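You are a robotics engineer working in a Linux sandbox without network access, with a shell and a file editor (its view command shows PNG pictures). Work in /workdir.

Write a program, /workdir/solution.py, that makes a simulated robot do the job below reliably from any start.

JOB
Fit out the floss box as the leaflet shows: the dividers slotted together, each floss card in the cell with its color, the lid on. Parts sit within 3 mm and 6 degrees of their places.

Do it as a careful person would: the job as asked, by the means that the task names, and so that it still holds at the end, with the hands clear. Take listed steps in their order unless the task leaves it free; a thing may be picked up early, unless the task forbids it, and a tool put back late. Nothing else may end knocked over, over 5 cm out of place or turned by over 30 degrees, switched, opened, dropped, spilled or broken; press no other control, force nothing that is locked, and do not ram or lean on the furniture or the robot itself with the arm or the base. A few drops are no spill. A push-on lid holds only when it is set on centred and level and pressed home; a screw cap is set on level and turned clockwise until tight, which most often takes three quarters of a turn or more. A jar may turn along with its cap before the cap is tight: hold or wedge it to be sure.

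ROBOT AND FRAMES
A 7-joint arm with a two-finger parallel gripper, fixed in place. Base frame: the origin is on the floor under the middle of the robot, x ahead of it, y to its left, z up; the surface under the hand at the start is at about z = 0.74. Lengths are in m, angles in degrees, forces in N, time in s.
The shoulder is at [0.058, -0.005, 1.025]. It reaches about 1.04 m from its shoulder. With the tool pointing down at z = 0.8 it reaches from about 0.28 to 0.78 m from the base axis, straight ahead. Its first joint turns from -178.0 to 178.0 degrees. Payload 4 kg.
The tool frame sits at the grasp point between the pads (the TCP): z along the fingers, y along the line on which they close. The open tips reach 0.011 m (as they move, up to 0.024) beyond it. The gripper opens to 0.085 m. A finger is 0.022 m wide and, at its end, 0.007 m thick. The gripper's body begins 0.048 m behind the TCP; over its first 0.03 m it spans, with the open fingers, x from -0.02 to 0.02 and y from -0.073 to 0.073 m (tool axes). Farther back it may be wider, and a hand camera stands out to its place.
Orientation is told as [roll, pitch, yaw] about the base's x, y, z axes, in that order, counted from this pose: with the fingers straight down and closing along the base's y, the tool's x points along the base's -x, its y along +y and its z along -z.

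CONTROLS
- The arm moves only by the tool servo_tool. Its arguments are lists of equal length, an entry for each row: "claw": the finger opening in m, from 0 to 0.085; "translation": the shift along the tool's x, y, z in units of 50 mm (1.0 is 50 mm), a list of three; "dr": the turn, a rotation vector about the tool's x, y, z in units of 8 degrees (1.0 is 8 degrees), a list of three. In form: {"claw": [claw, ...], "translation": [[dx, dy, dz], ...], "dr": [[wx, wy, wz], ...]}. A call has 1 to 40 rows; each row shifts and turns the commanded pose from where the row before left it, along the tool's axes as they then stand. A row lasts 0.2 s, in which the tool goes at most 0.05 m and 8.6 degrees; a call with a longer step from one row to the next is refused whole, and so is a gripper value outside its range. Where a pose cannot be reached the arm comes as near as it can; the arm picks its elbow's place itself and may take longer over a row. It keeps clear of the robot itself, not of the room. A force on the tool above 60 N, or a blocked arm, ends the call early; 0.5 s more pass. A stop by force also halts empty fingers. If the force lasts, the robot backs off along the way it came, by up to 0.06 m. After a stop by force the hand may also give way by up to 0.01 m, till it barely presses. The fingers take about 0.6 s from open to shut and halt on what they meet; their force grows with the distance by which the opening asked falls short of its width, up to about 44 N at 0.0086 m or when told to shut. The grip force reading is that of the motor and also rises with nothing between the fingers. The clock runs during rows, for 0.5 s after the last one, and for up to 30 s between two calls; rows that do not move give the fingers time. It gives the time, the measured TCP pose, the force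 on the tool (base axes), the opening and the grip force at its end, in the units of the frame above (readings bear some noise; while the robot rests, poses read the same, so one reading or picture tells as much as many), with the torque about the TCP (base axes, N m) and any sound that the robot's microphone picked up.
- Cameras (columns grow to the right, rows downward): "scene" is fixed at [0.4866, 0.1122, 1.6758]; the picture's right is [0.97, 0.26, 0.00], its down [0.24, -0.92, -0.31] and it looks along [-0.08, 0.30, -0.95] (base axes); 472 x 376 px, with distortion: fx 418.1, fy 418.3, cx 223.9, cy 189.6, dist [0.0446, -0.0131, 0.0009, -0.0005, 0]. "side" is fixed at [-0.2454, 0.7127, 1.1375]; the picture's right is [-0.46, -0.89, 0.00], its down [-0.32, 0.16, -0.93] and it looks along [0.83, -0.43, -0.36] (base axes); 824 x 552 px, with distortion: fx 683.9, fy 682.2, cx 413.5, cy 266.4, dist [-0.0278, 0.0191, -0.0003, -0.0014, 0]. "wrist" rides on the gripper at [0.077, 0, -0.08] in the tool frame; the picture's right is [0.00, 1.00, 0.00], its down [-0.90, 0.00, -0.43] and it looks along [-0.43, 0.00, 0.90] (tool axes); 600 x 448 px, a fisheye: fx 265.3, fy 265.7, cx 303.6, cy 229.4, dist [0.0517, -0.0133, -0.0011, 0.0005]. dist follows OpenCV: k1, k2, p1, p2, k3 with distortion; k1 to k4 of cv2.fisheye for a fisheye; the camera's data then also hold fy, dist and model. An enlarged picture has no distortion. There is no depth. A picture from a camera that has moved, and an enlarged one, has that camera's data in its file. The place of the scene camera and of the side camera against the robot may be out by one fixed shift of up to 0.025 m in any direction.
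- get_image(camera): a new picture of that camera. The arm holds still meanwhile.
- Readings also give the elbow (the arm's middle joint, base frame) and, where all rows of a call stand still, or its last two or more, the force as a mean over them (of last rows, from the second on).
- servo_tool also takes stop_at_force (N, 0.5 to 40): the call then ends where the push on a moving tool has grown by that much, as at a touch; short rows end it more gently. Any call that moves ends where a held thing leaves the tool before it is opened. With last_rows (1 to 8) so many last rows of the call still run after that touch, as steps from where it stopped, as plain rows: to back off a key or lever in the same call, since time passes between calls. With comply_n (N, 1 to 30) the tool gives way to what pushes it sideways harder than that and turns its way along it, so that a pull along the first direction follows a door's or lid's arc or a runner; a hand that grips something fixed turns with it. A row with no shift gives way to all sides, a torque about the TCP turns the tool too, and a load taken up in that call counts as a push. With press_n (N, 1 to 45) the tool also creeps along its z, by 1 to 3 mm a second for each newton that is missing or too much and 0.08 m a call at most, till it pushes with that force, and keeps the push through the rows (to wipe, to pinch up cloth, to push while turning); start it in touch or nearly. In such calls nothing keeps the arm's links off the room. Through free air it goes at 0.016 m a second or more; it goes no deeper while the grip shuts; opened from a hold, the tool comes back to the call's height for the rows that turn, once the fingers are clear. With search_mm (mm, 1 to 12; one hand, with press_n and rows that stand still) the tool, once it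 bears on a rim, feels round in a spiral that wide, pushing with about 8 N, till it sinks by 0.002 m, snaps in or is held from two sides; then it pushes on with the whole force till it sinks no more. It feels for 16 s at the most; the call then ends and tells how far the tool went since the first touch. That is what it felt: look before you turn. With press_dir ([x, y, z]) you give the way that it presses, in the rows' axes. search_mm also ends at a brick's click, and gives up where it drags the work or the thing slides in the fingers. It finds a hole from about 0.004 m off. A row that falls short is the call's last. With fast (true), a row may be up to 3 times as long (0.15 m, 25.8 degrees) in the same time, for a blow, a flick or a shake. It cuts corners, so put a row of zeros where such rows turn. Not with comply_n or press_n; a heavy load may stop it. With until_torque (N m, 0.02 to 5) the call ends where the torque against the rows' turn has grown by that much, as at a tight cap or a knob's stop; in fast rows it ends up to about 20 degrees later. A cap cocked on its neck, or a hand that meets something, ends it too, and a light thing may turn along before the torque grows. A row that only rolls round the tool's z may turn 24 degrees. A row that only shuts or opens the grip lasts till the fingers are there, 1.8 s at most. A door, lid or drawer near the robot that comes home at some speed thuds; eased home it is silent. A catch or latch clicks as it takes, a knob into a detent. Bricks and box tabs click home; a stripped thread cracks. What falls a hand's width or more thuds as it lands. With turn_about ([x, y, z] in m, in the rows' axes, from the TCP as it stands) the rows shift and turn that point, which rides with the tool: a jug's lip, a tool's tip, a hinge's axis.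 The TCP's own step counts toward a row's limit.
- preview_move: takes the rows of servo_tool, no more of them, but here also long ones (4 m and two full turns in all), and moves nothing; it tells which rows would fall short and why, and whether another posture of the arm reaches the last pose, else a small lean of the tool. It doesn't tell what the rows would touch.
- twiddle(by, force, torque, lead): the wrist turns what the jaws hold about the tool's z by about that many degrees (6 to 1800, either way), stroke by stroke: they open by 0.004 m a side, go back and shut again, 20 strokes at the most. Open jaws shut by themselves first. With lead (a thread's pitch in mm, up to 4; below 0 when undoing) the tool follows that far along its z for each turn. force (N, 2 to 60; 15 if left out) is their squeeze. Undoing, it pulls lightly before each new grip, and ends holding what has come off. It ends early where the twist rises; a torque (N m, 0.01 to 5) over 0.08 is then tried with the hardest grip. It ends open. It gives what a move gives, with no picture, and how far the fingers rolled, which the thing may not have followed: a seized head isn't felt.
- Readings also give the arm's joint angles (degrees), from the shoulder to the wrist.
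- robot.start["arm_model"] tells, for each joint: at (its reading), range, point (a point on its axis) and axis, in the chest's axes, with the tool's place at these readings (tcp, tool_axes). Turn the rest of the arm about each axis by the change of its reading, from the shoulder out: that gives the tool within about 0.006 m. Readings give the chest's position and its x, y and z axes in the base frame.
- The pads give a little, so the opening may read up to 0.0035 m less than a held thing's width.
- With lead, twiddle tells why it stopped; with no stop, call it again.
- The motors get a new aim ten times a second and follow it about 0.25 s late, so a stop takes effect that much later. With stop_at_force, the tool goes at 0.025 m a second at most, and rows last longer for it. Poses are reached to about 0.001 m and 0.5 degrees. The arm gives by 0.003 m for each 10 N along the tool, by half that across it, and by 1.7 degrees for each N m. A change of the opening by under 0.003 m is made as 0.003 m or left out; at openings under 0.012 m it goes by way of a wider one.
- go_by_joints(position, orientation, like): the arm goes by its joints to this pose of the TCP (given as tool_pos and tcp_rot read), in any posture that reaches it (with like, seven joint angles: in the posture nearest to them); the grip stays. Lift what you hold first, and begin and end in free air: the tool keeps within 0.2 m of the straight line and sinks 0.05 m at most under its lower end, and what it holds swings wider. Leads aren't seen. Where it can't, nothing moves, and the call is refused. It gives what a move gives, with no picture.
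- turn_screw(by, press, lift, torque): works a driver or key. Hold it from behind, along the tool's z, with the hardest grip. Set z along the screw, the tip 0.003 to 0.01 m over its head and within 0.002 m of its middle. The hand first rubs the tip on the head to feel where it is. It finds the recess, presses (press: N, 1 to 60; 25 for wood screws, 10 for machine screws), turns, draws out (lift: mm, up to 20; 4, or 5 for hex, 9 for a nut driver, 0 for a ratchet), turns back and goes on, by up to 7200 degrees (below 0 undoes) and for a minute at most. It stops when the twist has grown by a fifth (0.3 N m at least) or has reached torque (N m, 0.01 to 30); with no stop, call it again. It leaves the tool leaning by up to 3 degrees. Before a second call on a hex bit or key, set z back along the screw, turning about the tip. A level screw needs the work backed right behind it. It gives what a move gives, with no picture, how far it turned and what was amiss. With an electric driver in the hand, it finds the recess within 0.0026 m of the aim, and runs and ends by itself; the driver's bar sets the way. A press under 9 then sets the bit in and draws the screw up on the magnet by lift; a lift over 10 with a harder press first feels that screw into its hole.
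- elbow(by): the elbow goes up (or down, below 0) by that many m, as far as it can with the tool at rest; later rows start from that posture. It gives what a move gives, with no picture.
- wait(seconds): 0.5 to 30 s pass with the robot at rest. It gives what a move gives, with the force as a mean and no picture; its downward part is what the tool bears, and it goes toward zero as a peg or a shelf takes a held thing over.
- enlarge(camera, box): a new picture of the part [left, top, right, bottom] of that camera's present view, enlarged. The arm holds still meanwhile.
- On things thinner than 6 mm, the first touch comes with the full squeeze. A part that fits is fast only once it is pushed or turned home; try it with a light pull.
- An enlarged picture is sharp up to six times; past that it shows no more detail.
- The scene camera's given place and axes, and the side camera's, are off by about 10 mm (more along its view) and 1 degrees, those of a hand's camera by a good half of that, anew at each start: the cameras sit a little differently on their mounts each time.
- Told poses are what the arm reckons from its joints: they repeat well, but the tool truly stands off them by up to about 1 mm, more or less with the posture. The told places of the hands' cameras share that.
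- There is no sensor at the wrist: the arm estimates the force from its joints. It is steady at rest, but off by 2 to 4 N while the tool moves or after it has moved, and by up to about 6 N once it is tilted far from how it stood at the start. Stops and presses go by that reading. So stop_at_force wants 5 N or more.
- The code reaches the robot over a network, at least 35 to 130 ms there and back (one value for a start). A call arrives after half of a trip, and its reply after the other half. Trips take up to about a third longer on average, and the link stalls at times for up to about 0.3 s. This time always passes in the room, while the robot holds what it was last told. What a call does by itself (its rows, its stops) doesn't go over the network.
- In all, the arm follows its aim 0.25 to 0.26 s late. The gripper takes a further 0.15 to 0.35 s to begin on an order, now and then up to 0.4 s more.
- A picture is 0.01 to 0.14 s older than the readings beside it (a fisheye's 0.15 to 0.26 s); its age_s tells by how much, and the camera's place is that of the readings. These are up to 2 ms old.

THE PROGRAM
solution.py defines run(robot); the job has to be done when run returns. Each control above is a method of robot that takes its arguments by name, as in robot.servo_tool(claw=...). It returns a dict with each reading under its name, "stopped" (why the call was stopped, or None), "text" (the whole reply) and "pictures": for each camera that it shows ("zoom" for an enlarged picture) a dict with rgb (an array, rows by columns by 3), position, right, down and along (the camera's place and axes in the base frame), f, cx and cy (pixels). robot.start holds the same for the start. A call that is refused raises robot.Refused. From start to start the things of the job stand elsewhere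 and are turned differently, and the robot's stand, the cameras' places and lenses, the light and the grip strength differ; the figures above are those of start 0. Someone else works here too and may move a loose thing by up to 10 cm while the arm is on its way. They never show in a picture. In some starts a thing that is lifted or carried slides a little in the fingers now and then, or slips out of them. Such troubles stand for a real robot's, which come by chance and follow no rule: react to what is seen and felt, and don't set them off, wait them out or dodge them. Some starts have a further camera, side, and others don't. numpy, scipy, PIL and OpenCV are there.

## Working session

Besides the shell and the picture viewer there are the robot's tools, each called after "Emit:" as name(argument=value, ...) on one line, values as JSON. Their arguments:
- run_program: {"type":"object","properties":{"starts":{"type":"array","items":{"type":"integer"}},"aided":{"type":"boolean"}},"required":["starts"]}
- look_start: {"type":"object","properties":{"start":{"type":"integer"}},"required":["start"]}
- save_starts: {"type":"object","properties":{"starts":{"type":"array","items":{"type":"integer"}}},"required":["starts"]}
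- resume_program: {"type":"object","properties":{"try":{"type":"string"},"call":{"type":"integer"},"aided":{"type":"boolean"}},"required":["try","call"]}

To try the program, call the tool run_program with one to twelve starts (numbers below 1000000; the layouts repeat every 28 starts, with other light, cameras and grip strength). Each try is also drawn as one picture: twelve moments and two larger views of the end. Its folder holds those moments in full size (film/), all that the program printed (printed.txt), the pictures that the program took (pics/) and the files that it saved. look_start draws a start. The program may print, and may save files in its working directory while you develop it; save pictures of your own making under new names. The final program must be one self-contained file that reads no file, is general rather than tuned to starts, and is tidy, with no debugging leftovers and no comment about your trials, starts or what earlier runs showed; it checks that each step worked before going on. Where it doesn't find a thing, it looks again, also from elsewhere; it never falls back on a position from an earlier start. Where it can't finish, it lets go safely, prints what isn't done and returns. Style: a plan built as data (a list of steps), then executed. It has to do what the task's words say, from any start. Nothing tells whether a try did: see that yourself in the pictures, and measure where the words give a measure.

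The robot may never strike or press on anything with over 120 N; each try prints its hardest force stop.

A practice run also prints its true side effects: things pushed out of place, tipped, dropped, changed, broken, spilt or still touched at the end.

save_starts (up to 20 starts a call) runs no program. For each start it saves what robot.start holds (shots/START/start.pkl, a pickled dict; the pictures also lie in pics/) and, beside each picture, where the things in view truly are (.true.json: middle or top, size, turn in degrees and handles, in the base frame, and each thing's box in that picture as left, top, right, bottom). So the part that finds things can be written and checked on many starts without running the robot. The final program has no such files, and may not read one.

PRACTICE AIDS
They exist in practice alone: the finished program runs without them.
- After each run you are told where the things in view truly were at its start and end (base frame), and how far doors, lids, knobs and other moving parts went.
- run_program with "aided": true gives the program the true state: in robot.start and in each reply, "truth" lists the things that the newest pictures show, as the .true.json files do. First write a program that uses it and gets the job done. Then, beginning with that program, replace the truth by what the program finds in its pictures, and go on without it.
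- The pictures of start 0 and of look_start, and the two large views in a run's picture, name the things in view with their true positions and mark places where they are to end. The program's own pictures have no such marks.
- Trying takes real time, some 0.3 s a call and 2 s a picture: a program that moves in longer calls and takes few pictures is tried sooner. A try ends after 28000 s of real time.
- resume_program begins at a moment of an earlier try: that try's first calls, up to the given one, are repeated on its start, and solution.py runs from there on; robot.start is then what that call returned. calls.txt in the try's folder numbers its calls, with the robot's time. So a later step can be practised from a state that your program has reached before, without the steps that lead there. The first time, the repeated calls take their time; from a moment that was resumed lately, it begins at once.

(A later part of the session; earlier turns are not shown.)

View /workdir/dev/a.png

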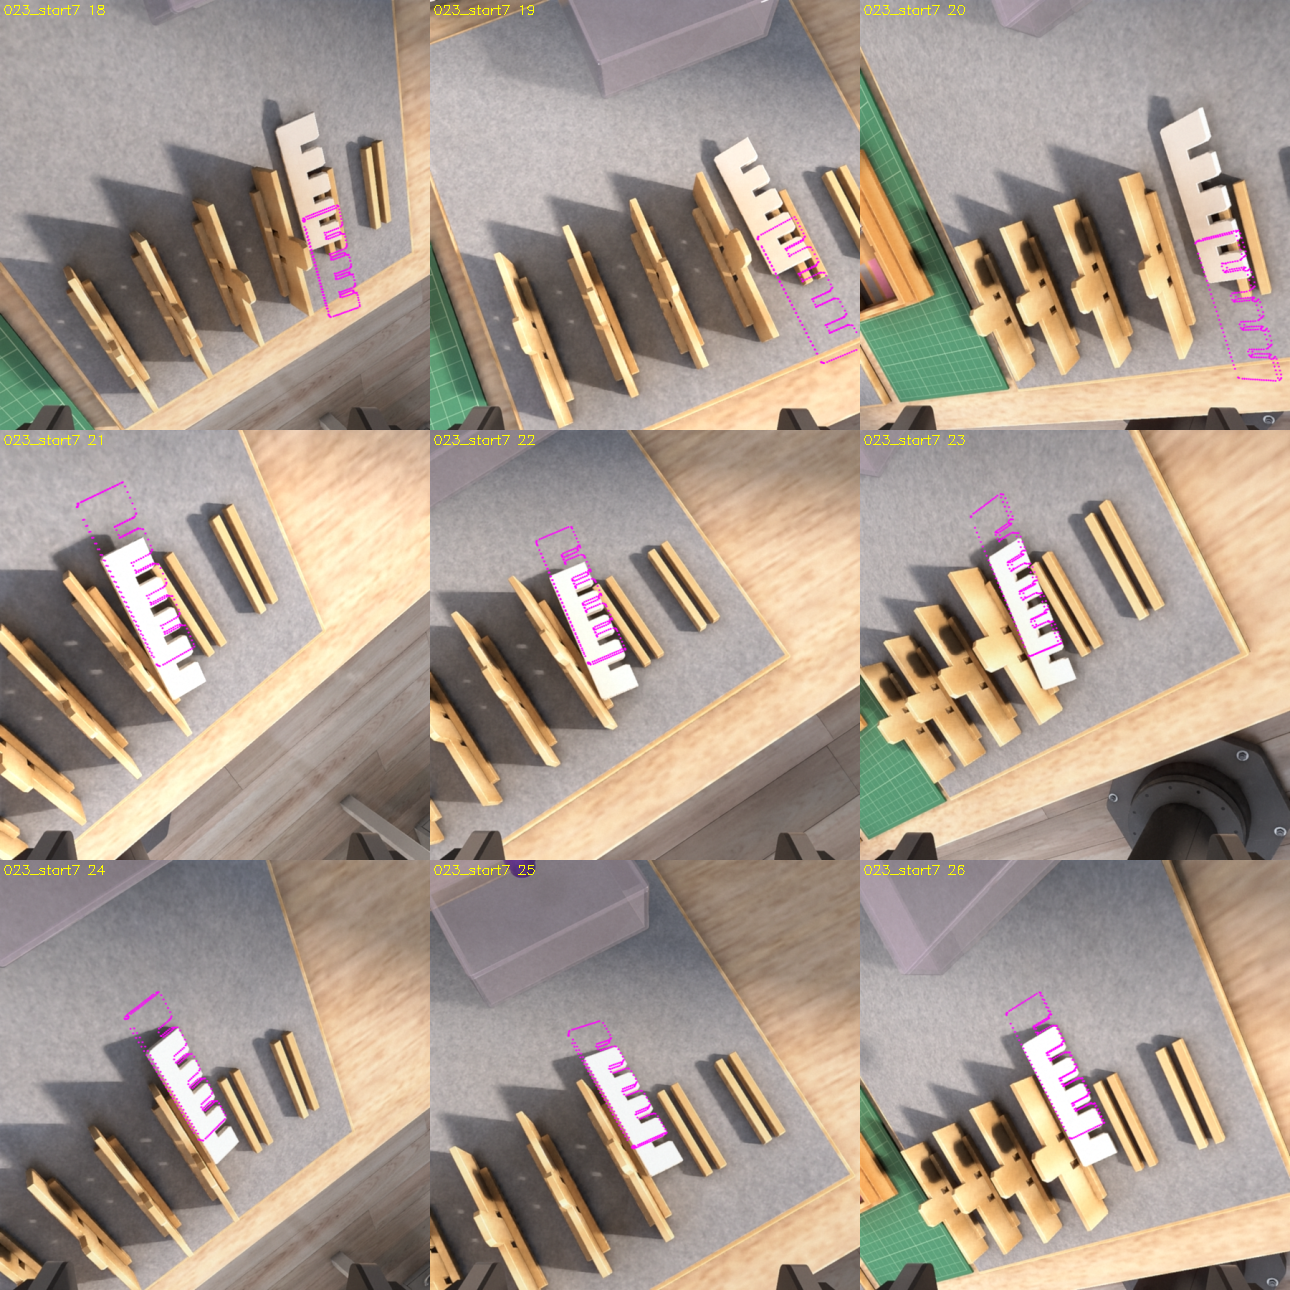

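```bash
cd /workdir && wc -l src/*.py && cat src/a_base.py src/b_shapes.py
```

```text
  272 src/a_base.py
  192 src/b_shapes.py
  313 src/c_fit.py
  265 src/d_bench.py
  364 src/e_job.py
   23 src/f_plan.py
 1429 total
"""Fit out the floss box: comb strips, tab dividers, floss cards, lid.

Lengths are in mm and angles in degrees; a pose is a 4 x 4 matrix in the base frame.
"""
import copy
import functools
import itertools

import cv2
import numpy as np
from scipy.optimize import least_squares, linear_sum_assignment
from scipy.spatial.distance import cdist
from scipy.spatial.transform import Rotation

inv = np.linalg.inv
norm = np.linalg.norm


class Trouble(Exception):
    """Something did not go as intended."""


# ---------------------------------------------------------------- poses

def pose(at=(0, 0, 0), turn=(0, 0, 0)):
    """Pose(s) from a place and a rotation vector in degrees."""
    at, turn = np.broadcast_arrays(np.asarray(at, float), np.asarray(turn, float))
    out = np.zeros(at.shape[:-1] + (4, 4))
    out[..., :3, :3] = Rotation.from_rotvec(np.radians(turn)).as_matrix()
    out[..., :3, 3] = at
    out[..., 3, 3] = 1
    return out


def level(x, y, z, yaw=0.0):
    return pose((x, y, z), (0, 0, yaw))


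def carry(frame, points):
    return points @ np.swapaxes(frame[..., :3, :3], -1, -2) + frame[..., None, :3, 3]


def turn_of(frame):
    return np.degrees(Rotation.from_matrix(frame[..., :3, :3]).as_rotvec())


def yaw_of(frame):
    return np.degrees(np.arctan2(frame[1, 0] - frame[0, 1], frame[0, 0] + frame[1, 1]))


def tilt_of(frame):
    return np.degrees(np.arccos(np.clip(frame[..., 2, 2], -1, 1)))


def raised(frame, by):
    return level(0, 0, by) @ frame


def wrap(angle, middle=0.0, period=360.0):
    return (angle - middle + period / 2) % period - period / 2 + middle


DOWN = pose(turn=(0, 180, 0))
HALF_TURN = level(0, 0, 0, 180)


# ---------------------------------------------------------------- arm

class Arm:
    """Straight moves of the tool, in poses."""

    def __init__(self, robot):
        self.robot = robot
        self.reading = robot.start
        self.aim = self.tool
        self.claw = self.width
        model = robot.start["arm_model"]
        shoulder, elbow, wrist = 1000 * np.array(model["point"])[[1, 3, 5]]
        self.shoulder = shoulder + np.multiply(robot.start["chest position"], 1000)
        self.links = norm(elbow - shoulder), norm(wrist - elbow)
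        self.hand = norm(np.multiply(model["tcp"], 1000) - wrist)

    @property
    def tool(self):
        frame = level(*np.multiply(self.reading["tool_pos"], 1000))
        frame[:3, :3] = Rotation.from_euler("xyz", self.reading["tcp_rot"], degrees=True).as_matrix()
        return frame @ DOWN

    @property
    def width(self):
        return 1000 * self.reading["gripper_width"]

    def easy_yaw(self, at):
        """The yaw at which the last joint is in the middle of its range: camera away from the robot."""
        return np.degrees(np.arctan2(at[1] - self.shoulder[1], at[0] - self.shoulder[0])) - 180

    def twist(self, frame):
        return abs(self.split(frame)[6])

    def reaches(self, frame):
        """Whether elbow and wrist stay clear of their stops, with the elbow up."""
        (upper, fore), (x, y, z) = self.links, frame[:3, 3] - self.hand * frame[:3, 2] - self.shoulder
        span = norm((x, y, z))
        if not 265 < span < upper + fore - 12:
            return False
        dip = np.arccos((fore ** 2 + span ** 2 - upper ** 2) / (2 * fore * span)) - np.arcsin(z / span)
        return frame[:3, 2] @ np.r_[np.cos(dip) * np.array([x, y]) / np.hypot(x, y), -np.sin(dip)] > -0.1

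    def split(self, frame):
        """A tool pose as place, lean from the vertical and wrist turn from the easy yaw."""
        axis = np.cross((0, 0, -1), frame[:3, 2])
        lean = axis / max(norm(axis), 1e-9) * (180 - tilt_of(frame))
        yaw = yaw_of(pose(turn=-lean) @ frame @ DOWN)
        return np.r_[frame[:3, 3], lean, wrap(yaw - self.easy_yaw(frame[:3, 3]))]

    def join(self, parts):
        return pose(parts[:3], parts[3:6]) @ level(0, 0, 0, parts[6] + self.easy_yaw(parts[:3])) @ DOWN

    def between(self, start, goal, step):
        """The poses after start on the straight way to the goal."""
        a, b = self.split(start), self.split(goal)
        turning = norm(b[3:6] - a[3:6]) + abs(b[6] - a[6]) + norm(b[:2] - a[:2]) / 8
        count = int(np.ceil(max(1, norm(b[:3] - a[:3]) / step, turning / min(7.5, 1.5 * step))))
        return [self.join(a + (b - a) * (k + 1) / count) for k in range(count)]

    def rows(self, start, goals, step):
        frames = [start]
        for goal in goals:
            frames += self.between(frames[-1], goal, step)
        steps = inv(np.array(frames[:-1])) @ np.array(frames[1:])
        return (steps[:, :3, 3] / 50).tolist(), (turn_of(steps) / 8).tolist()

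    def move(self, *goals, claw=None, step=35.0, rest=2, **options):
        """Go through the goals; returns why the arm stopped early, or None."""
        self.claw = self.claw if claw is None else claw
        shifts, turns = self.rows(self.aim, goals, step) if goals else ([], [])
        shifts, turns = shifts + [[0, 0, 0]] * rest, turns + [[0, 0, 0]] * rest
        for k in range(0, len(shifts), 40):
            self.reading = self.robot.servo_tool(claw=[self.claw / 1000] * len(shifts[k:k + 40]),
                                                 translation=shifts[k:k + 40], dr=turns[k:k + 40], **options)
            if self.reading["stopped"]:
                self.aim = self.tool
                return self.reading["stopped"]
        self.aim = goals[-1] if goals else self.aim
        miss = inv(self.aim) @ self.tool
        if norm(miss[:3, 3]) > 2.5 or norm(turn_of(miss)) > 1.5:
            self.aim = self.tool
            return "fell short"
        if goals and rest and not options:
            self.aim = pose((self.tool - self.aim)[:3, 3] / 2) @ self.aim
        return None

    def grip(self, claw):
        self.move(claw=claw, rest=1)
        return self.width


# ---------------------------------------------------------------- pictures

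WAYS = 12


class View:
    """A picture with the pose of its camera."""

    def __init__(self, picture):
        self.rgb = picture["rgb"]
        self.lens = {key: value for key, value in picture.items() if key != "rgb"}
        self.frame = level(*np.multiply(picture["position"], 1000))
        axes = np.column_stack([picture["right"], picture["down"], picture["along"]])
        self.frame[:3, :3] = Rotation.from_matrix(axes).as_matrix()
        self.cache = {}

    def pixels(self, points):
        lens = self.lens
        x, y, z = np.moveaxis((points - self.frame[:3, 3]) @ self.frame[:3, :3], -1, 0)
        if lens.get("model") == "fisheye":
            off = np.hypot(x, y) + 1e-9
            angle = np.arctan2(off, z)
            gain = angle * np.polyval(np.r_[lens["dist"][::-1], 1], angle ** 2) / off
        else:
            gain = 1 / np.maximum(z, 1e-3)
            if "dist" in lens:
                square = np.minimum((x * x + y * y) * gain ** 2, 2)
                gain = gain * (1 + lens["dist"][0] * square + lens["dist"][1] * square ** 2)
        return np.stack([lens["f"] * x * gain + lens["cx"], lens.get("fy", lens["f"]) * y * gain + lens["cy"]], -1)

    def plan(self, middle, half, grain):
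        """The picture laid onto the level plane through middle; also gives each cell's place."""
        ticks = np.arange(-half, half + 1, grain)
        places = np.stack(np.broadcast_arrays(ticks[None], ticks[:, None], 0.0), -1) + middle
        uv = self.pixels(places).astype(np.float32)
        return cv2.remap(self.rgb, uv[..., 0], uv[..., 1], cv2.INTER_LINEAR), places

    def grain(self, at):
        """The width of a pixel at a place."""
        return abs((at - self.frame[:3, 3]) @ self.frame[:3, 2]) / self.lens["f"]

    def shows(self, uv, margin=4):
        return ((uv > margin) & (uv < np.array(self.rgb.shape[1::-1]) - 1 - margin)).all(-1)

    def tones(self, faint):
        """The picture over its local brightness; for the clear lid its violet tinge is brought out."""
        if faint not in self.cache:
            tones = cv2.GaussianBlur(self.rgb.astype(np.float32), (0, 0), 1.5 if faint else 0.8)
            tones /= cv2.GaussianBlur(tones.mean(2), (0, 0), 20)[..., None] + 25
            self.cache[faint] = tones @ np.float32([[.7, 2.5, 0], [.7, -5, 0], [.7, 2.5, 0]]) if faint else tones
        return self.cache[faint]

    def edges(self, faint, slack):
        """For each of WAYS directions: how strong an edge of that direction lies within slack pixels, if any."""
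        if (faint, None) not in self.cache:
            dx, dy = (cv2.Sobel(self.tones(faint), cv2.CV_32F, *d) / 8 for d in ((1, 0), (0, 1)))
            xx, yy, xy = (dx * dx).sum(2), (dy * dy).sum(2), (dx * dy).sum(2)
            angle, size = np.arctan2(2 * xy, xx - yy) / 2, np.sqrt(xx + yy)
            ridge = cv2.Canny(*((5000 * size * f(angle)).astype(np.int16) for f in (np.cos, np.sin)), 60, 100,
                              L2gradient=True) > 0
            rows, columns = np.nonzero(ridge)
            off = wrap(np.degrees(angle[ridge]) - 180 / WAYS * np.arange(WAYS)[:, None], period=180)
            maps = np.zeros((WAYS,) + ridge.shape, np.uint8)
            maps[:, rows, columns] = 255 * size[ridge] / (size[ridge] + 0.03) * np.clip(1.6 - abs(off) / 18, 0, 1)
            self.cache[faint, None] = maps
        if (faint, slack) not in self.cache:
            disc = cv2.getStructuringElement(cv2.MORPH_ELLIPSE, (2 * slack + 1,) * 2)
            self.cache[faint, slack] = np.array([cv2.GaussianBlur(cv2.dilate(m, disc), (0, 0), 0.3 + 0.6 * slack)
                                                 for m in self.cache[faint, None]])
        return self.cache[faint, slack]


def sample(image, uv):
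    uv = (uv if uv.ndim == 3 else uv[None]).astype(np.float32)
    return cv2.remap(image, uv[..., 0], uv[..., 1], cv2.INTER_LINEAR, borderMode=cv2.BORDER_REPLICATE)


class Eye:
    """The wrist camera. Its mount is corrected once it has been measured."""

    def __init__(self, arm):
        self.arm = arm
        self.lens = View(arm.robot.start["pictures"]["wrist"])
        self.told = inv(arm.tool) @ self.lens.frame
        self.mount = self.told.copy()

    def view(self, picture):
        view = View(picture)
        view.tool, view.width = self.arm.tool, self.arm.width
        view.tool[:3, :3] = view.frame[:3, :3] @ self.told[:3, :3].T
        view.frame = view.tool @ self.mount
        return view

    def wide(self):
        return self.view(self.arm.robot.get_image(camera="wrist")["pictures"]["wrist"])

    def zoom(self, at, radius):
        """An enlarged picture of the ball of that radius round a place."""
        self.lens.frame = self.arm.tool @ self.mount
        rows, columns = self.lens.rgb.shape[:2]
        half = np.clip(self.lens.lens["f"] * np.arctan(radius / norm(at - self.lens.frame[:3, 3])), 45, 150)
        u, v = np.clip(self.lens.pixels(np.asarray(at, float)), half, (columns - half, rows - half))
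        box = [int(round(c)) for c in (u - half, v - half, u + half, v + half)]
        return self.view(self.arm.robot.enlarge(camera="wrist", box=box)["pictures"]["zoom"])

    def stand(self, at, distance, turn=0.0, lean=25.0, swing=0.0, ahead=12.0):
        """A reachable tool pose that shows a place from that distance, ahead of the picture's middle."""
        for extra in sorted(range(-40, 60, 4), key=abs):
            frame = level(*at, self.arm.easy_yaw(at)) @ pose(turn=(0, lean + extra, 0)) @ pose(turn=(swing, 0, 0))
            camera = frame @ level(0, 0, 0, turn) @ DOWN @ pose(turn=turn_of(self.mount))
            sight = camera[:3, :3] @ (0, -np.sin(np.radians(ahead)), np.cos(np.radians(ahead)))
            camera[:3, 3] -= distance * sight
            if self.arm.reaches(camera @ inv(self.mount)):
                break
        return camera @ inv(self.mount)


# ---------------------------------------------------------------- shapes

def block(x, y, z):
    """A block from its three ranges; a single number stands for minus to plus that."""
    return np.array([sorted(r) if np.ndim(r) else (-r, r) for r in (x, y, z)], float).T


def loop(corners):
    return list(zip(corners, corners[1:] + corners[:1]))


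def ring(x, y, z):
    (x0, y0, _), (x1, y1, _) = block(x, y, 0)
    return loop([(x0, y0, z), (x1, y0, z), (x1, y1, z), (x0, y1, z)])


def outline(half, y=0.0):
    """The edges round a plate, from the (x, z) corners of its right half."""
    return loop([(x, y, z) for x, z in half + [(-x, z) for x, z in half[::-1]]])


def plate(half, thick):
    across = [((s * x, -thick / 2, z), (s * x, thick / 2, z)) for x, z in half for s in (1, -1)]
    return outline(half, thick / 2) + outline(half, -thick / 2) + across


def dots(edges, spacing, least=0, lengthwise=1.0):
    """Points along edges, with the edges' directions; those along x may stand wider apart."""
    points, ways = [], []
    for a, b in np.array(edges, float):
        length = norm(b - a)
        count = max(round(length / spacing / (lengthwise if abs(b - a)[0] > 0.9 * length else 1) + 0.2), least)
        points += [a + (b - a) * (0.5 + 0.9 * ((k + 0.5) / count - 0.5)) for k in range(count)]
        ways += [(b - a) / length] * count
    return np.array(points), np.array(ways)


def screened(points, eye, blocks):
    """Which points lie behind one of the blocks."""
    ray = eye - points
    ray = np.where(abs(ray) < 1e-9, 1e-9, ray)[:, None]
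    near, far = (blocks[:, 0] + 0.2 - points[:, None]) / ray, (blocks[:, 1] - 0.2 - points[:, None]) / ray
    enter, leave = np.minimum(near, far).max(2), np.maximum(near, far).min(2)
    return ((leave > np.maximum(enter, 0)) & (enter < 1)).any(1)


def surface(blocks, spacing=2.0):
    points = []
    for low, high in blocks:
        ticks = [np.linspace(a, b, 2 + int((b - a) / spacing)) for a, b in zip(low, high)]
        cells = np.stack(np.meshgrid(*ticks), -1).reshape(-1, 3)
        points.append(cells[((cells == low) | (cells == high)).any(1)])
    return np.vstack(points)


class Shape:
    """What a thing fills (blocks), its edges, and a few points on them for a first search."""

    def __init__(self, blocks, edges=None, rough=None, spacing=1.5, lengthwise=1.0, faint=False):
        self.blocks, self.faint = np.array(blocks), faint
        self.low, self.high = self.blocks[:, 0].min(0), self.blocks[:, 1].max(0)
        self.middle = (self.low + self.high) / 2
        self.twins = [np.eye(4), HALF_TURN]
        if edges:
            self.points, self.ways = dots(edges, spacing, 2, lengthwise)
            self.rough = dots(rough or edges, 4 * spacing)

    def skin(self):
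        return surface(self.blocks)

    def corners(self):
        return surface(self.blocks, 25)

    def room(self, frame, points):
        """How far the nearest of the points stays outside."""
        points = frame[:3, :3].T @ (points - frame[:3, 3]).T
        points = points[:, ((points > self.low[:, None] - 5) & (points < self.high[:, None] + 5)).all(0)]
        return min(np.maximum(low[:, None] - points, points - high[:, None]).max(0).min(initial=5) for low, high in self.blocks)

    def seen(self, frame, view, others):
        points = carry(frame, self.points)
        keep = view.shows(view.pixels(points))
        for shape, place in [(self, frame), (hand_shape(view.width), view.tool), *others]:
            local = carry(inv(place), np.vstack([points[keep], view.frame[:3, 3]]))
            keep[keep] = ~screened(local[:-1], local[-1], shape.blocks)
        return keep


def tip_of(claw):
    """How far the fingertips stand beyond the TCP at an opening."""
    return 24 - 57.15 + np.sqrt(57.15 ** 2 - (claw / 2 - 5.9) ** 2)


def hand_shape(claw):
    return hand_at(round(2 * claw) / 4)


@functools.lru_cache(None)
def hand_at(gap):
    tip = tip_of(2 * gap)
    finger = [(11, 0, 7, 0, 38), (7.5, 7, 11.5, 6, 9.5), (7.5, 7, 15, 9.5, 26), (14, 4, 24, 26, 40),
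              (19, 3, 36, 40, 52), (19, 3, 52 - gap / 2, 52, tip + 48)]
    blocks = [block(x, (s * (gap + y0), s * (gap + y1)), (tip - z0, tip - z1))
              for x, y0, y1, z0, z1 in finger for s in (1, -1)]
    return Shape(blocks + [block(20, 52 + gap / 2, (-78, -48)), block(45, 52 + gap / 2, (-220, -78))])


PADS = Shape([block(12, 12, (-14, 24))])


class Plate(Shape):
    """A flat part: x along it, y through it, z up from its lower edge.

    faces are points (x, z) in its own colour and, if any, in white. holds and spare_holds are places (x, z, direction,
    depth) for a grip by the faces, at the upper edge and at the others. pinches are places (x, z, direction, width)
    for a grip across the part where it lies flat.
    """

    def __init__(self, blocks, edges, rough, thick, faces, holds, spare_holds, pinches, reversible=False, spacing=1.5):
        super().__init__(blocks, edges, rough, spacing, lengthwise=2)
        self.thick, self.holds, self.spare_holds, self.pinches = thick, holds, spare_holds, pinches
        self.faces = [np.array([(x, 0, z) for x, z in face], float) for face in faces]
        self.height = self.high[2]
        if reversible:
            self.twins += [pose((0, 0, self.height), (180, 0, 0)) @ twin for twin in self.twins]


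COMB_HALF = [(41.5, 0), (42.5, 1), (42.5, 24)] + [
    corner for x in (25.5, 8.5) for corner in
    ((x + 3.7, 24), (x + 2.5, 22), (x + 2.5, 11.5), (x - 2.5, 11.5), (x - 2.5, 22), (x - 3.7, 24))]
COMB = Plate([block(42.5, 2, (0, 11.5))] + [block(x, 2, (11.5, 24)) for x in
                                            ((-42.5, -28), (-23, -11), (-6, 6), (11, 23), (28, 42.5))],
             plate(COMB_HALF, 4), outline(COMB_HALF), thick=4,
             faces=[itertools.product((-35, -17, 0, 17, 35), (5, 19))],
             holds=[(x, 24, 0, 7.5) for x in (0, 17, -17, 25, -25)],
             spare_holds=[(x, 0, 180, 9) for x in (0, 25, -25)] + [(42.5 * s, 12, 90 * s, 12) for s in (1, -1)],
             pinches=[(x, 12, 0, 24) for x in (0, 17, -17, 33, -33)])

DIVIDER_HALF = [(6.3, 0), (7.5, 2), (7.5, 12.5), (12.5, 12.5), (12.5, 2), (13.7, 0), (51.5, 0), (52.5, 1), (52.5, 24),
                (10, 24), (10, 35), (7, 38)]
DIVIDER = Plate([block(52.5, 2, (12.5, 24)), block(10, 2, (24, 35)), block(7, 2, (35, 38))] +
                [block(x, 2, (0, 12.5)) for x in ((-52.5, -12.5), (-7.5, 7.5), (12.5, 52.5))],
                plate(DIVIDER_HALF, 4), outline(DIVIDER_HALF), thick=4,
                faces=[[*itertools.product((-46, -24, 0, 24, 46), (6, 18)), (0, 32)]],
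                holds=[(0, 38, 0, 7)] + [(x, 24, 0, 7) for x in (27, -27, 38, -38)],
                spare_holds=[(x, 0, 180, 9) for x in (0, 30, -30)] + [(52.5 * s, 12, 90 * s, 12) for s in (1, -1)],
                pinches=[(0, 19, 0, 38)] + [(x, 12, 0, 24) for x in (25, -25, 42, -42)] + [(0, 37, 90, 20)])

FLANGES = [[(16.2, z), (19, z + 2.2), (19, z + 5.3), (16.2, z + 7.5)] for z in (0, 33.5)]
FLOSS_SIDES = [((x, 0, 9), (x, 0, 32)) for x in (-15.5, 15.5)]
CARD = Plate([block(18, .75, z) for z in ((0, 7.5), (33.5, 41))] + [block(19, .75, z) for z in ((2, 5.5), (35.5, 39))] +
             [block(15.3, 1.5, (7.5, 33.5)), block(11, 3.7, (8.5, 32.5))],
             plate(FLANGES[0], 1.5) + plate(FLANGES[1], 1.5),
             outline(FLANGES[0]) + outline(FLANGES[1]) + FLOSS_SIDES, thick=1.5,
             faces=[itertools.product((-9, 0, 9), (13, 20.5, 28)), itertools.product((-14, -6, 6, 14), (3, 38))],
             holds=[(x, 41, 0, 6) for x in (0, 8, -8)], spare_holds=[(19, z, 90, 7) for z in (-4, 45)],
             pinches=[(0, 20.5, 90, 31)], reversible=True, spacing=1.1)

COLOURS = {"red": (165, 40, 50), "orange": (225, 110, 50), "yellow": (225, 185, 55), "green": (65, 130, 60),
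           "teal": (30, 115, 115), "blue": (45, 65, 145), "purple": (120, 70, 160), "pink": (235, 145, 175),
           "grey": (145, 140, 145), "black": (50, 47, 50)}
FLOSS = {"red": (163, 66, 63), "orange": (173, 89, 44), "yellow": (163, 137, 42), "green": (49, 97, 55),
         "teal": (55, 109, 104), "blue": (48, 70, 135), "purple": (104, 62, 129), "pink": (170, 104, 129),
         "grey": (117, 110, 110), "black": (62, 60, 58)}
CELLS = {name: (side * (17 * (k % 5) - 34), side * 32.5)
         for k, name in enumerate(COLOURS) for side in [1 if k < 5 else -1]}
WALLS = ([block(x, 57.5, (0, 23.5)) for x in ((-46.5, -40.5), (40.5, 46.5))] +
         [block(46.5, y, (0, 23.5)) for y in ((-57.5, -53), (53, 57.5))] +
         [block(x, 61, (0, 14)) for x in ((-50, -46), (46, 50))] +
         [block(50, y, (0, 14)) for y in ((-61, -57), (57, 61))] + [block(50, 61, (-5, 0))])
PATCHES = [edge for x, y in CELLS.values() for edge in ring((x - 6, x + 6), (y - 18, y + 18), 0)]
BOX_FLOOR = Shape(WALLS, PATCHES, spacing=2)
BOX = Shape(WALLS, PATCHES + ring(45.8, 56.8, 24) + ring(46.5, 57.5, 23.3) + ring(41.2, 53.7, 24) +
            ring(40.5, 53, 23.3) + ring(50, 61, 13.4), spacing=3)


def circle(radius, z):
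    return loop([(radius * np.cos(a), radius * np.sin(a), z) for a in np.arange(20) * np.pi / 10])


KNOB_COLOUR, MAT_COLOUR = (130, 60, 170), (60, 125, 90)
LID = Shape([block(49.5, 60.5, (0, 33))] + [block(x, y, (33, 52.5)) for x, y in ((8.8, 3), (6.6, 6.6), (3, 8.8))],
            ring(49.5, 60.5, 33) + ring(49.8, 60.8, 0) + circle(9.4, 52.5) + circle(9.5, 33.5), spacing=2, faint=True)
LID_SEAT = level(0, 0, 14)
RAILS = {shape: Shape([block(length, (side * gap, side * (gap + 5)), (0, 5.5)) for side in (1, -1)],
                      ring(length, (gap, gap + 5), 5.5) + ring(length, (-gap, -gap - 5), 5.5))
         for shape, length, gap in ((COMB, 31, 2.3), (DIVIDER, 39.5, 2.3), (CARD, 19, 1.1))}
TABLE, FELT_OVER_FLOOR, MAT_UNDER_FLOOR, TABLE_UNDER_FLOOR = 740, 1.6, 5.2, 8.4
```

```bash
cd /workdir && cat src/c_fit.py
```

```text
# ---------------------------------------------------------------- fitting shapes to pictures

def match(shape, frames, view, slack, points, ways):
    """For each of many poses: how well the points lie on the picture's edges, within slack mm."""
    maps = view.edges(shape.faint, int(np.clip(round(slack / view.grain(frames[0, :3, 3])), 1, 14)))
    scores = []
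    for chunk in np.array_split(frames, 1 + len(frames) * len(points) // 300000):
        uv, ahead = np.split(view.pixels(carry(chunk, np.vstack([points, points + ways]))), 2, axis=1)
        way = np.arctan2(ahead[..., 0] - uv[..., 0], uv[..., 1] - ahead[..., 1]) * (WAYS / np.pi)
        inside = view.shows(uv)
        u, v = np.moveaxis(np.where(inside[..., None], uv + 0.5, 0).astype(int), -1, 0)
        scores.append(np.where(inside, maps[np.round(way).astype(int) % WAYS, v, u], 50).sum(1) / 255)
    return np.concatenate(scores)


def nudged(shape, frame, by):
    """The pose shifted along and turned about the shape's own axes, at its middle."""
    return frame @ pose(shape.middle + by[..., :3], by[..., 3:]) @ pose(-shape.middle)


def edge_offsets(view, faint, points, ways, reach):
    """Where the strongest edge lies across each point, to a fraction of a pixel."""
    uv = view.pixels(points)
    along = view.pixels(points + 0.1 * ways) - uv
    along /= norm(along, axis=1, keepdims=True) + 1e-9
    across = along[:, ::-1] * (-1, 1)
    ticks = np.arange(-reach - 1, reach + 1.01, 0.5)
    line = uv[:, None] + across[:, None] * ticks[:, None]
    profile = sum(sample(view.tones(faint), line + k * along[:, None]) for k in (-2, -1, 0, 1, 2)) / 5
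    slope = norm(profile[:, 2:] - profile[:, :-2], axis=2)
    best = slope[:, 1:-1].argmax(1) + 1
    a, b, c = (slope[np.arange(len(best)), best + k] for k in (-1, 0, 1))
    offset = ticks[best + 1] + 0.25 * (a - c) / np.minimum(a - 2 * b + c, -1e-9)
    weight = ((b >= a) & (b >= c) & (b > 0.015)) * b / (b + 0.03)
    return uv + across * offset[:, None], across, weight


def edges_found(shape, frame, view, reach, others=()):
    """The shape's visible points and the edges found near them; very fine pixels count for less."""
    keep = shape.seen(frame, view, others)
    keep[0] |= not keep.any()
    points, ways = shape.points[keep], shape.ways[keep] @ frame[:3, :3].T
    scale = max(1.0, 0.28 / view.grain(frame[:3, 3]))
    uv, across, weight = edge_offsets(view, shape.faint, carry(frame, points), ways, reach * scale)
    return points, uv, across / scale, weight


def fit(shape, frame, views, spread, others=(), rounds=4, tries=500):
    """The pose near frame that suits the pictures best, and the share of its edges that are found (0 to 1).

    spread tells how far it may be off: along and about the shape's own axes.
    """
    spread, by = np.asarray(spread, float), np.zeros(6)
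    sway = max(spread[:3].max(), np.radians(spread[3:].max()) * norm(shape.high - shape.low) / 3)
    rng = np.random.default_rng(0)
    crowd = by[None]
    for k in range(rounds):
        scale = 0.5 ** k
        keeps = [np.flatnonzero(shape.seen(nudged(shape, frame, by), view, others)) for view in views]
        keeps = [keep[::1 + len(keep) // 130] for keep in keeps]
        crowd = np.vstack([crowd, crowd[rng.integers(len(crowd), size=tries)] +
                           rng.uniform(-1, 1, (tries, 6)) * spread * scale])
        frames = nudged(shape, frame, crowd)
        score = sum(match(shape, frames, view, sway * scale / 4, shape.points[keep], shape.ways[keep])
                    for view, keep in zip(views, keeps)) / max(1, sum(map(len, keeps)))
        crowd = crowd[np.argsort(0.01 * ((crowd / np.maximum(spread, 1e-9)) ** 2).sum(1) - score)[:12]]
        by = crowd[0]
    for reach in (3, 2, 1.5):
        found = [(view, *edges_found(shape, nudged(shape, frame, by), view, reach, others)) for view in views]
        weight = np.concatenate([f[4] for f in found])
        for _ in range(2):
            frames = nudged(shape, frame, by + np.vstack([np.zeros(6), 0.01 * np.eye(6)]))
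            misses = np.hstack([((view.pixels(carry(frames, points)) - uv) * across).sum(2)
                                for view, points, uv, across, _ in found])
            slopes = (misses[1:] - misses[0]) / 0.01
            pull = slopes * weight / (1 + (misses[0] / (0.4 * reach)) ** 2)
            prior = 10 / np.maximum(spread, 1e-4) ** 2
            by = by - np.linalg.solve(pull @ slopes.T + np.diag(prior), pull @ misses[0] + prior * by)
    return nudged(shape, frame, by), float((np.minimum(1, 1.5 * weight) * (abs(misses[0]) < 1.3)).mean())


CHROMA = np.float32([[1, 0], [-.5, .866], [-.5, -.866]])


def hues(rgb):
    """Colours as unit vectors of hue, shortened where they are grey."""
    rgb = np.asarray(rgb, np.float32)
    chroma = rgb @ CHROMA / (rgb.max(-1, keepdims=True) + 20)
    return chroma / np.maximum(norm(chroma, axis=-1, keepdims=True), 0.2)


def blob(views, middle, half, grain, colour, width):
    """The place on the level plane through middle where all views show most of a hue, and how much."""
    plans = [view.plan(middle, half, grain) for view in views]
    score = np.min([cv2.GaussianBlur(np.float32(hues(image) @ hues(colour) > 0.88), (0, 0), width / grain)
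                    for image, _ in plans], 0)
    best = np.unravel_index(score.argmax(), score.shape)
    return score[best], level(*plans[0][1][best])


def box_guesses(view, middle, half):
    """Level poses at which the picture shows the pattern of the cells' colours, best first."""
    image, places = view.plan(middle, half, 2.0)
    colour = cv2.GaussianBlur(hues(image), (0, 0), 1.0)
    wanted = hues(list(COLOURS.values()))
    likeness = [np.exp(-((colour - w) ** 2).sum(2) / 0.2) for w in wanted]
    guesses = []
    for yaw in range(0, 360, 5):
        score = 0
        for like, (x, y) in zip(likeness, CELLS.values()):
            for dx, dy, _ in carry(level(0, 0, 0, yaw), np.array([(x, y + d, 0) for d in (-10, 0, 10)])):
                score = score + np.roll(like, (-round(dy / 2), -round(dx / 2)), (0, 1))
        best = np.unravel_index(score.argmax(), score.shape)
        guesses.append((score[best] / 30, level(*places[best], yaw)))
    return sorted(guesses, key=lambda guess: -guess[0])


def solve_mount(mount, views, boxes):
    """The camera's mount and the box's pose that explain views from several sides; also the worst misfit."""
    found = [edges_found(BOX_FLOOR, box, view, 1.5) for view, box in zip(views, boxes)]

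    def misses(x):
        slips = x[10:].reshape(-1, 3)
        out = [x[:3] / 10, x[3:6], 12 * slips.ravel()]
        for view, slip, (points, uv, across, weight) in zip(views, slips, found):
            view.frame = view.tool @ mount @ pose(x[:3], x[3:6])
            out.append(((view.pixels(carry(level(*x[6:10]), points) + slip) - uv) * across).sum(1) * weight)
        return np.concatenate(out)

    start = np.r_[np.zeros(6), boxes[0][:3, 3], yaw_of(boxes[0]), np.zeros(3 * len(views))]
    x = least_squares(misses, least_squares(misses, start).x, loss="soft_l1").x
    return mount @ pose(x[:3], x[3:6]), level(*x[6:10]), abs(x[10:]).max()


def tray_guesses(view, middle, half):
    """Rectangles of cool felt on the warm table, best first: (contrast, pose, half sizes)."""
    image, places = view.plan(middle, half, 2.0)
    red, _, blue = np.moveaxis(image.astype(np.float32), -1, 0)
    warmth = np.minimum((red - blue) / (red + blue + 20), 0.25)
    warmth[hues(image) @ hues(MAT_COLOUR) > 0.8] = 0.25
    centre, sides, guesses = (len(image) - 1) / 2, (66, 71), []
    for yaw in np.arange(0, 180, 1.5):
        turned = cv2.warpAffine(warmth, cv2.getRotationMatrix2D((centre, centre), yaw, 1), warmth.shape)
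        rims = []
        for axis, side in zip((1, 0), sides):
            strip = cv2.blur(turned, (2, 110) if axis else (110, 2))
            step = np.minimum(np.roll(strip, -2, axis) - np.roll(strip, 2, axis), 0.12)
            rims += [(axis, side, step), (axis, -side, np.minimum(-step, 0.12))]
        score = sum(np.roll(cv2.dilate(step, np.ones((1, 9) if axis else (9, 1))), -side, axis)
                    for axis, side, step in rims)
        for _ in range(2):
            cell = np.unravel_index(score.argmax(), score.shape)
            ends = [cell[axis] + side - 6 + np.roll(step, 6 - side - cell[axis], axis).take(cell[1 - axis], 1 - axis)[:13].argmax()
                    for axis, side, step in rims]
            (x1, x0), (y1, y0) = 2.0 * (np.reshape(ends, (2, 2)) - centre)
            guesses.append((score[cell] / 4, level(*middle, yaw) @ level((x0 + x1) / 2, (y0 + y1) / 2, 0),
                            ((x1 - x0) / 2, (y1 - y0) / 2)))
            cv2.circle(score, cell[::-1], 100, 0, -1)
    return apart(guesses, 200)


def apart(guesses, distance):
    """Guesses (score, pose, ...) by falling score, without those that lie near a better one."""
    kept = []
    for guess in sorted(guesses, key=lambda guess: -guess[0]):
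        if all(norm(guess[1][:3, 3] - other[1][:3, 3]) > distance for other in kept):
            kept.append(guess)
    return kept


def grid(frame, halves, step, turns):
    """Poses over a block of places round frame, each with all the given turns."""
    ticks = [np.arange(-(h // step), h // step + 1) * step for h in halves]
    places = pose(np.stack(np.meshgrid(*ticks), -1).reshape(-1, 3))
    return (frame @ places[:, None] @ np.asarray(turns)[None]).reshape(-1, 4, 4)


def hunt(shape, frames, views, spread, count, distance, others=()):
    """Fit the shape at the most promising of many poses: (share of edges found, pose), best first."""
    score = sum(match(shape, frames, view, 2.5, *shape.rough) for view in views)
    best = np.argsort(-score)[:400 * count]
    seeds = apart(zip(score[best], frames[best]), distance)[:count]
    return apart([fit(shape, seed, views, spread, others)[::-1] for _, seed in seeds], distance)


def colour_at(points, views):
    return np.median(np.vstack([sample(view.rgb, view.pixels(points))[0] for view in views]), 0)


def face_colour(shape, frame, views):
    """The colour of a plate in the view that faces it best."""
    return colour_at(carry(frame, shape.faces[0]), [max(views, key=lambda view: abs((inv(frame) @ view.frame)[1, 3]))])


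def shade(rgb):
    """A colour as hue with strength, and brightness: nearby values look alike."""
    rgb = np.asarray(rgb, np.float32)
    peak = rgb.max(-1, keepdims=True) + 1
    return np.concatenate([rgb @ CHROMA / peak, 0.35 * np.log(peak)], -1)


def likeness(view, colour):
    """For each pixel: how much it looks like a colour, in more or less light (0 to 255)."""
    off = (shade(cv2.blur(view.rgb, (5, 5))) - shade(colour)) * (1, 1, 0.6)
    return np.uint8(255 * np.exp(-(off ** 2).sum(-1) / (0.12 + 0.25 * norm(shade(colour)[:2])) ** 2))


# ---------------------------------------------------------------- searching for a part that lies anyhow

VOXEL = 2.5


def way_of(view, points, ways):
    """Which of the WAYS directions edges have in a picture."""
    along = view.pixels(points + ways) - view.pixels(points)
    return np.round(np.arctan2(along[..., 0], -along[..., 1]) * (WAYS / np.pi)).astype(int) % WAYS


def in_sight(view, points, cloud):
    """Which points are in the picture and not behind the cloud."""
    cell = VOXEL / view.grain(points.reshape(-1, 3).mean(0))
    size = (np.array(view.rgb.shape[1::-1]) / cell).astype(int) + 2

    def cells(places):
        u, v = np.moveaxis(np.clip(view.pixels(places) / cell + 1, 0, size).astype(int), -1, 0)
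        return (u, v), norm(places - view.frame[:3, 3], axis=-1)

    nearest = np.full(size + 1, np.inf)
    np.minimum.at(nearest, *cells(cloud))
    index, distance = cells(points)
    return view.shows(view.pixels(points)) & (distance < nearest[index] + 2 * VOXEL)


def without_edges(view, things, cloud):
    """A copy of a view in which the edges of known things are wiped out."""
    maps = view.edges(False, None).copy()
    for thing in things:
        points, ways = carry(thing.pose, thing.shape.points), thing.shape.ways @ thing.pose[:3, :3].T
        keep = thing.shape.seen(thing.pose, view, ()) & in_sight(view, points, cloud)
        ends = np.round(view.pixels(points[keep, None] + ways[keep, None] * [[-1.5], [1.5]])).astype(int).tolist()
        for (a, b), way in zip(ends, way_of(view, points[keep], ways[keep])):
            for k in (-1, 0, 1):
                cv2.line(maps[(way + k) % WAYS], a, b, 0, round(1.8 / view.grain(points[0])) + 1)
    view = copy.copy(view)
    view.cache = {(False, None): maps}
    return view


def attitudes(shape):
    """Turns that cover all ways in which a plate can lie."""
    step, roll = np.degrees(5.5 / (shape.high - shape.middle)[[0, 2]])
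    angles = [(yaw, pitch, turn) for pitch in np.arange(0, 90 + step / 2, step)
              for yaw in np.arange(0, 360 if pitch else 180, step / max(np.cos(np.radians(pitch)), 0.1))
              for turn in np.arange(0, 360, 90 / round(90 / roll))]
    return pose(turn=Rotation.from_euler("ZYX", angles, degrees=True).as_rotvec(degrees=True))


def scan(part, views, floor, cloud):
    """For each attitude the place over floor at which most of the part's edges and colours show: (score, pose)."""
    shape, ticks = part.shape, VOXEL * np.arange(-50, 51)
    places = np.stack(np.meshgrid(VOXEL * np.arange(44), ticks, ticks, indexing="ij")[::-1], -1).reshape(-1, 3) + floor
    strides = len(ticks) ** np.arange(3)
    pad, span = 24 * strides[2], 28 * strides[2]
    volumes = []
    for view in views:
        maps = np.concatenate([view.edges(False, round(VOXEL / view.grain(floor))),
                               [likeness(view, colour) for colour in part.colours]])
        shown = in_sight(view, places, cloud)
        u, v = np.where(shown[:, None], view.pixels(places) + 0.5, 0).astype(int).T
        volumes.append(np.pad(np.where(shown, maps[:, v, u], 50) // 4, ((0, 0), (pad, pad))))

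    @functools.lru_cache(200)
    def evidence(layers):
        return sum(volume[layer].astype(np.uint16) for volume, layer in zip(volumes, layers))

    turns = attitudes(shape)
    points = np.vstack([shape.rough[0], *shape.faces])
    offsets = pad + np.round(carry(turns, points - shape.middle) / VOXEL).astype(int) @ strides
    ways = np.stack([way_of(view, floor, carry(turns, shape.rough[1])) for view in views], -1).tolist()
    paints = [[WAYS + k] * len(views) for k, face in enumerate(shape.faces) for _ in face]
    for turn, starts, layers in zip(turns, offsets, ways):
        score = np.zeros(span, np.uint16)
        for start, layer in zip(starts, layers + paints):
            score += evidence(tuple(layer))[start:start + span]
        best = score.argmax()
        yield score[best] / (64 * len(views) * len(points)), pose(places[best]) @ turn @ pose(-shape.middle)


def unlike(shape, guesses, count):
    """The best guesses (score, pose) that differ from each other."""
    probes = shape.middle + (shape.high - shape.middle) * [(-1, 0, 0), (1, 0, 0), (0, 0, 1)]
    kept, taken = [], np.full((1, 3, 3), np.inf)
    for score, frame in sorted(guesses, key=lambda guess: -guess[0]):
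        if len(kept) < count and norm(taken - carry(frame, probes), axis=2).max(1).min() > 8:
            kept.append((score, frame))
            taken = np.concatenate([taken, carry(frame @ np.array(shape.twins), probes)])
    return kept


def support(part, frame, views, others, cloud):
    """How well the views bear out a pose, by edges and by colours (0 to 1)."""
    shape, edges, paints = part.shape, [], []
    for view in views:
        keep = shape.seen(frame, view, others)
        edges.append((match(shape, frame[None], view, 0.5, shape.points[keep], shape.ways[keep])[0], keep.sum()))
        for face, colour in zip(shape.faces, part.colours):
            points = carry(frame, face)
            shown = in_sight(view, points, cloud)
            paints.append((sample(likeness(view, colour), view.pixels(points))[0][shown].sum() / 255, shown.sum()))
    (edges, many), (paints, some) = np.sum(edges, 0), np.sum(paints, 0)
    return edges / (many + 30), paints / (some + 1)
```

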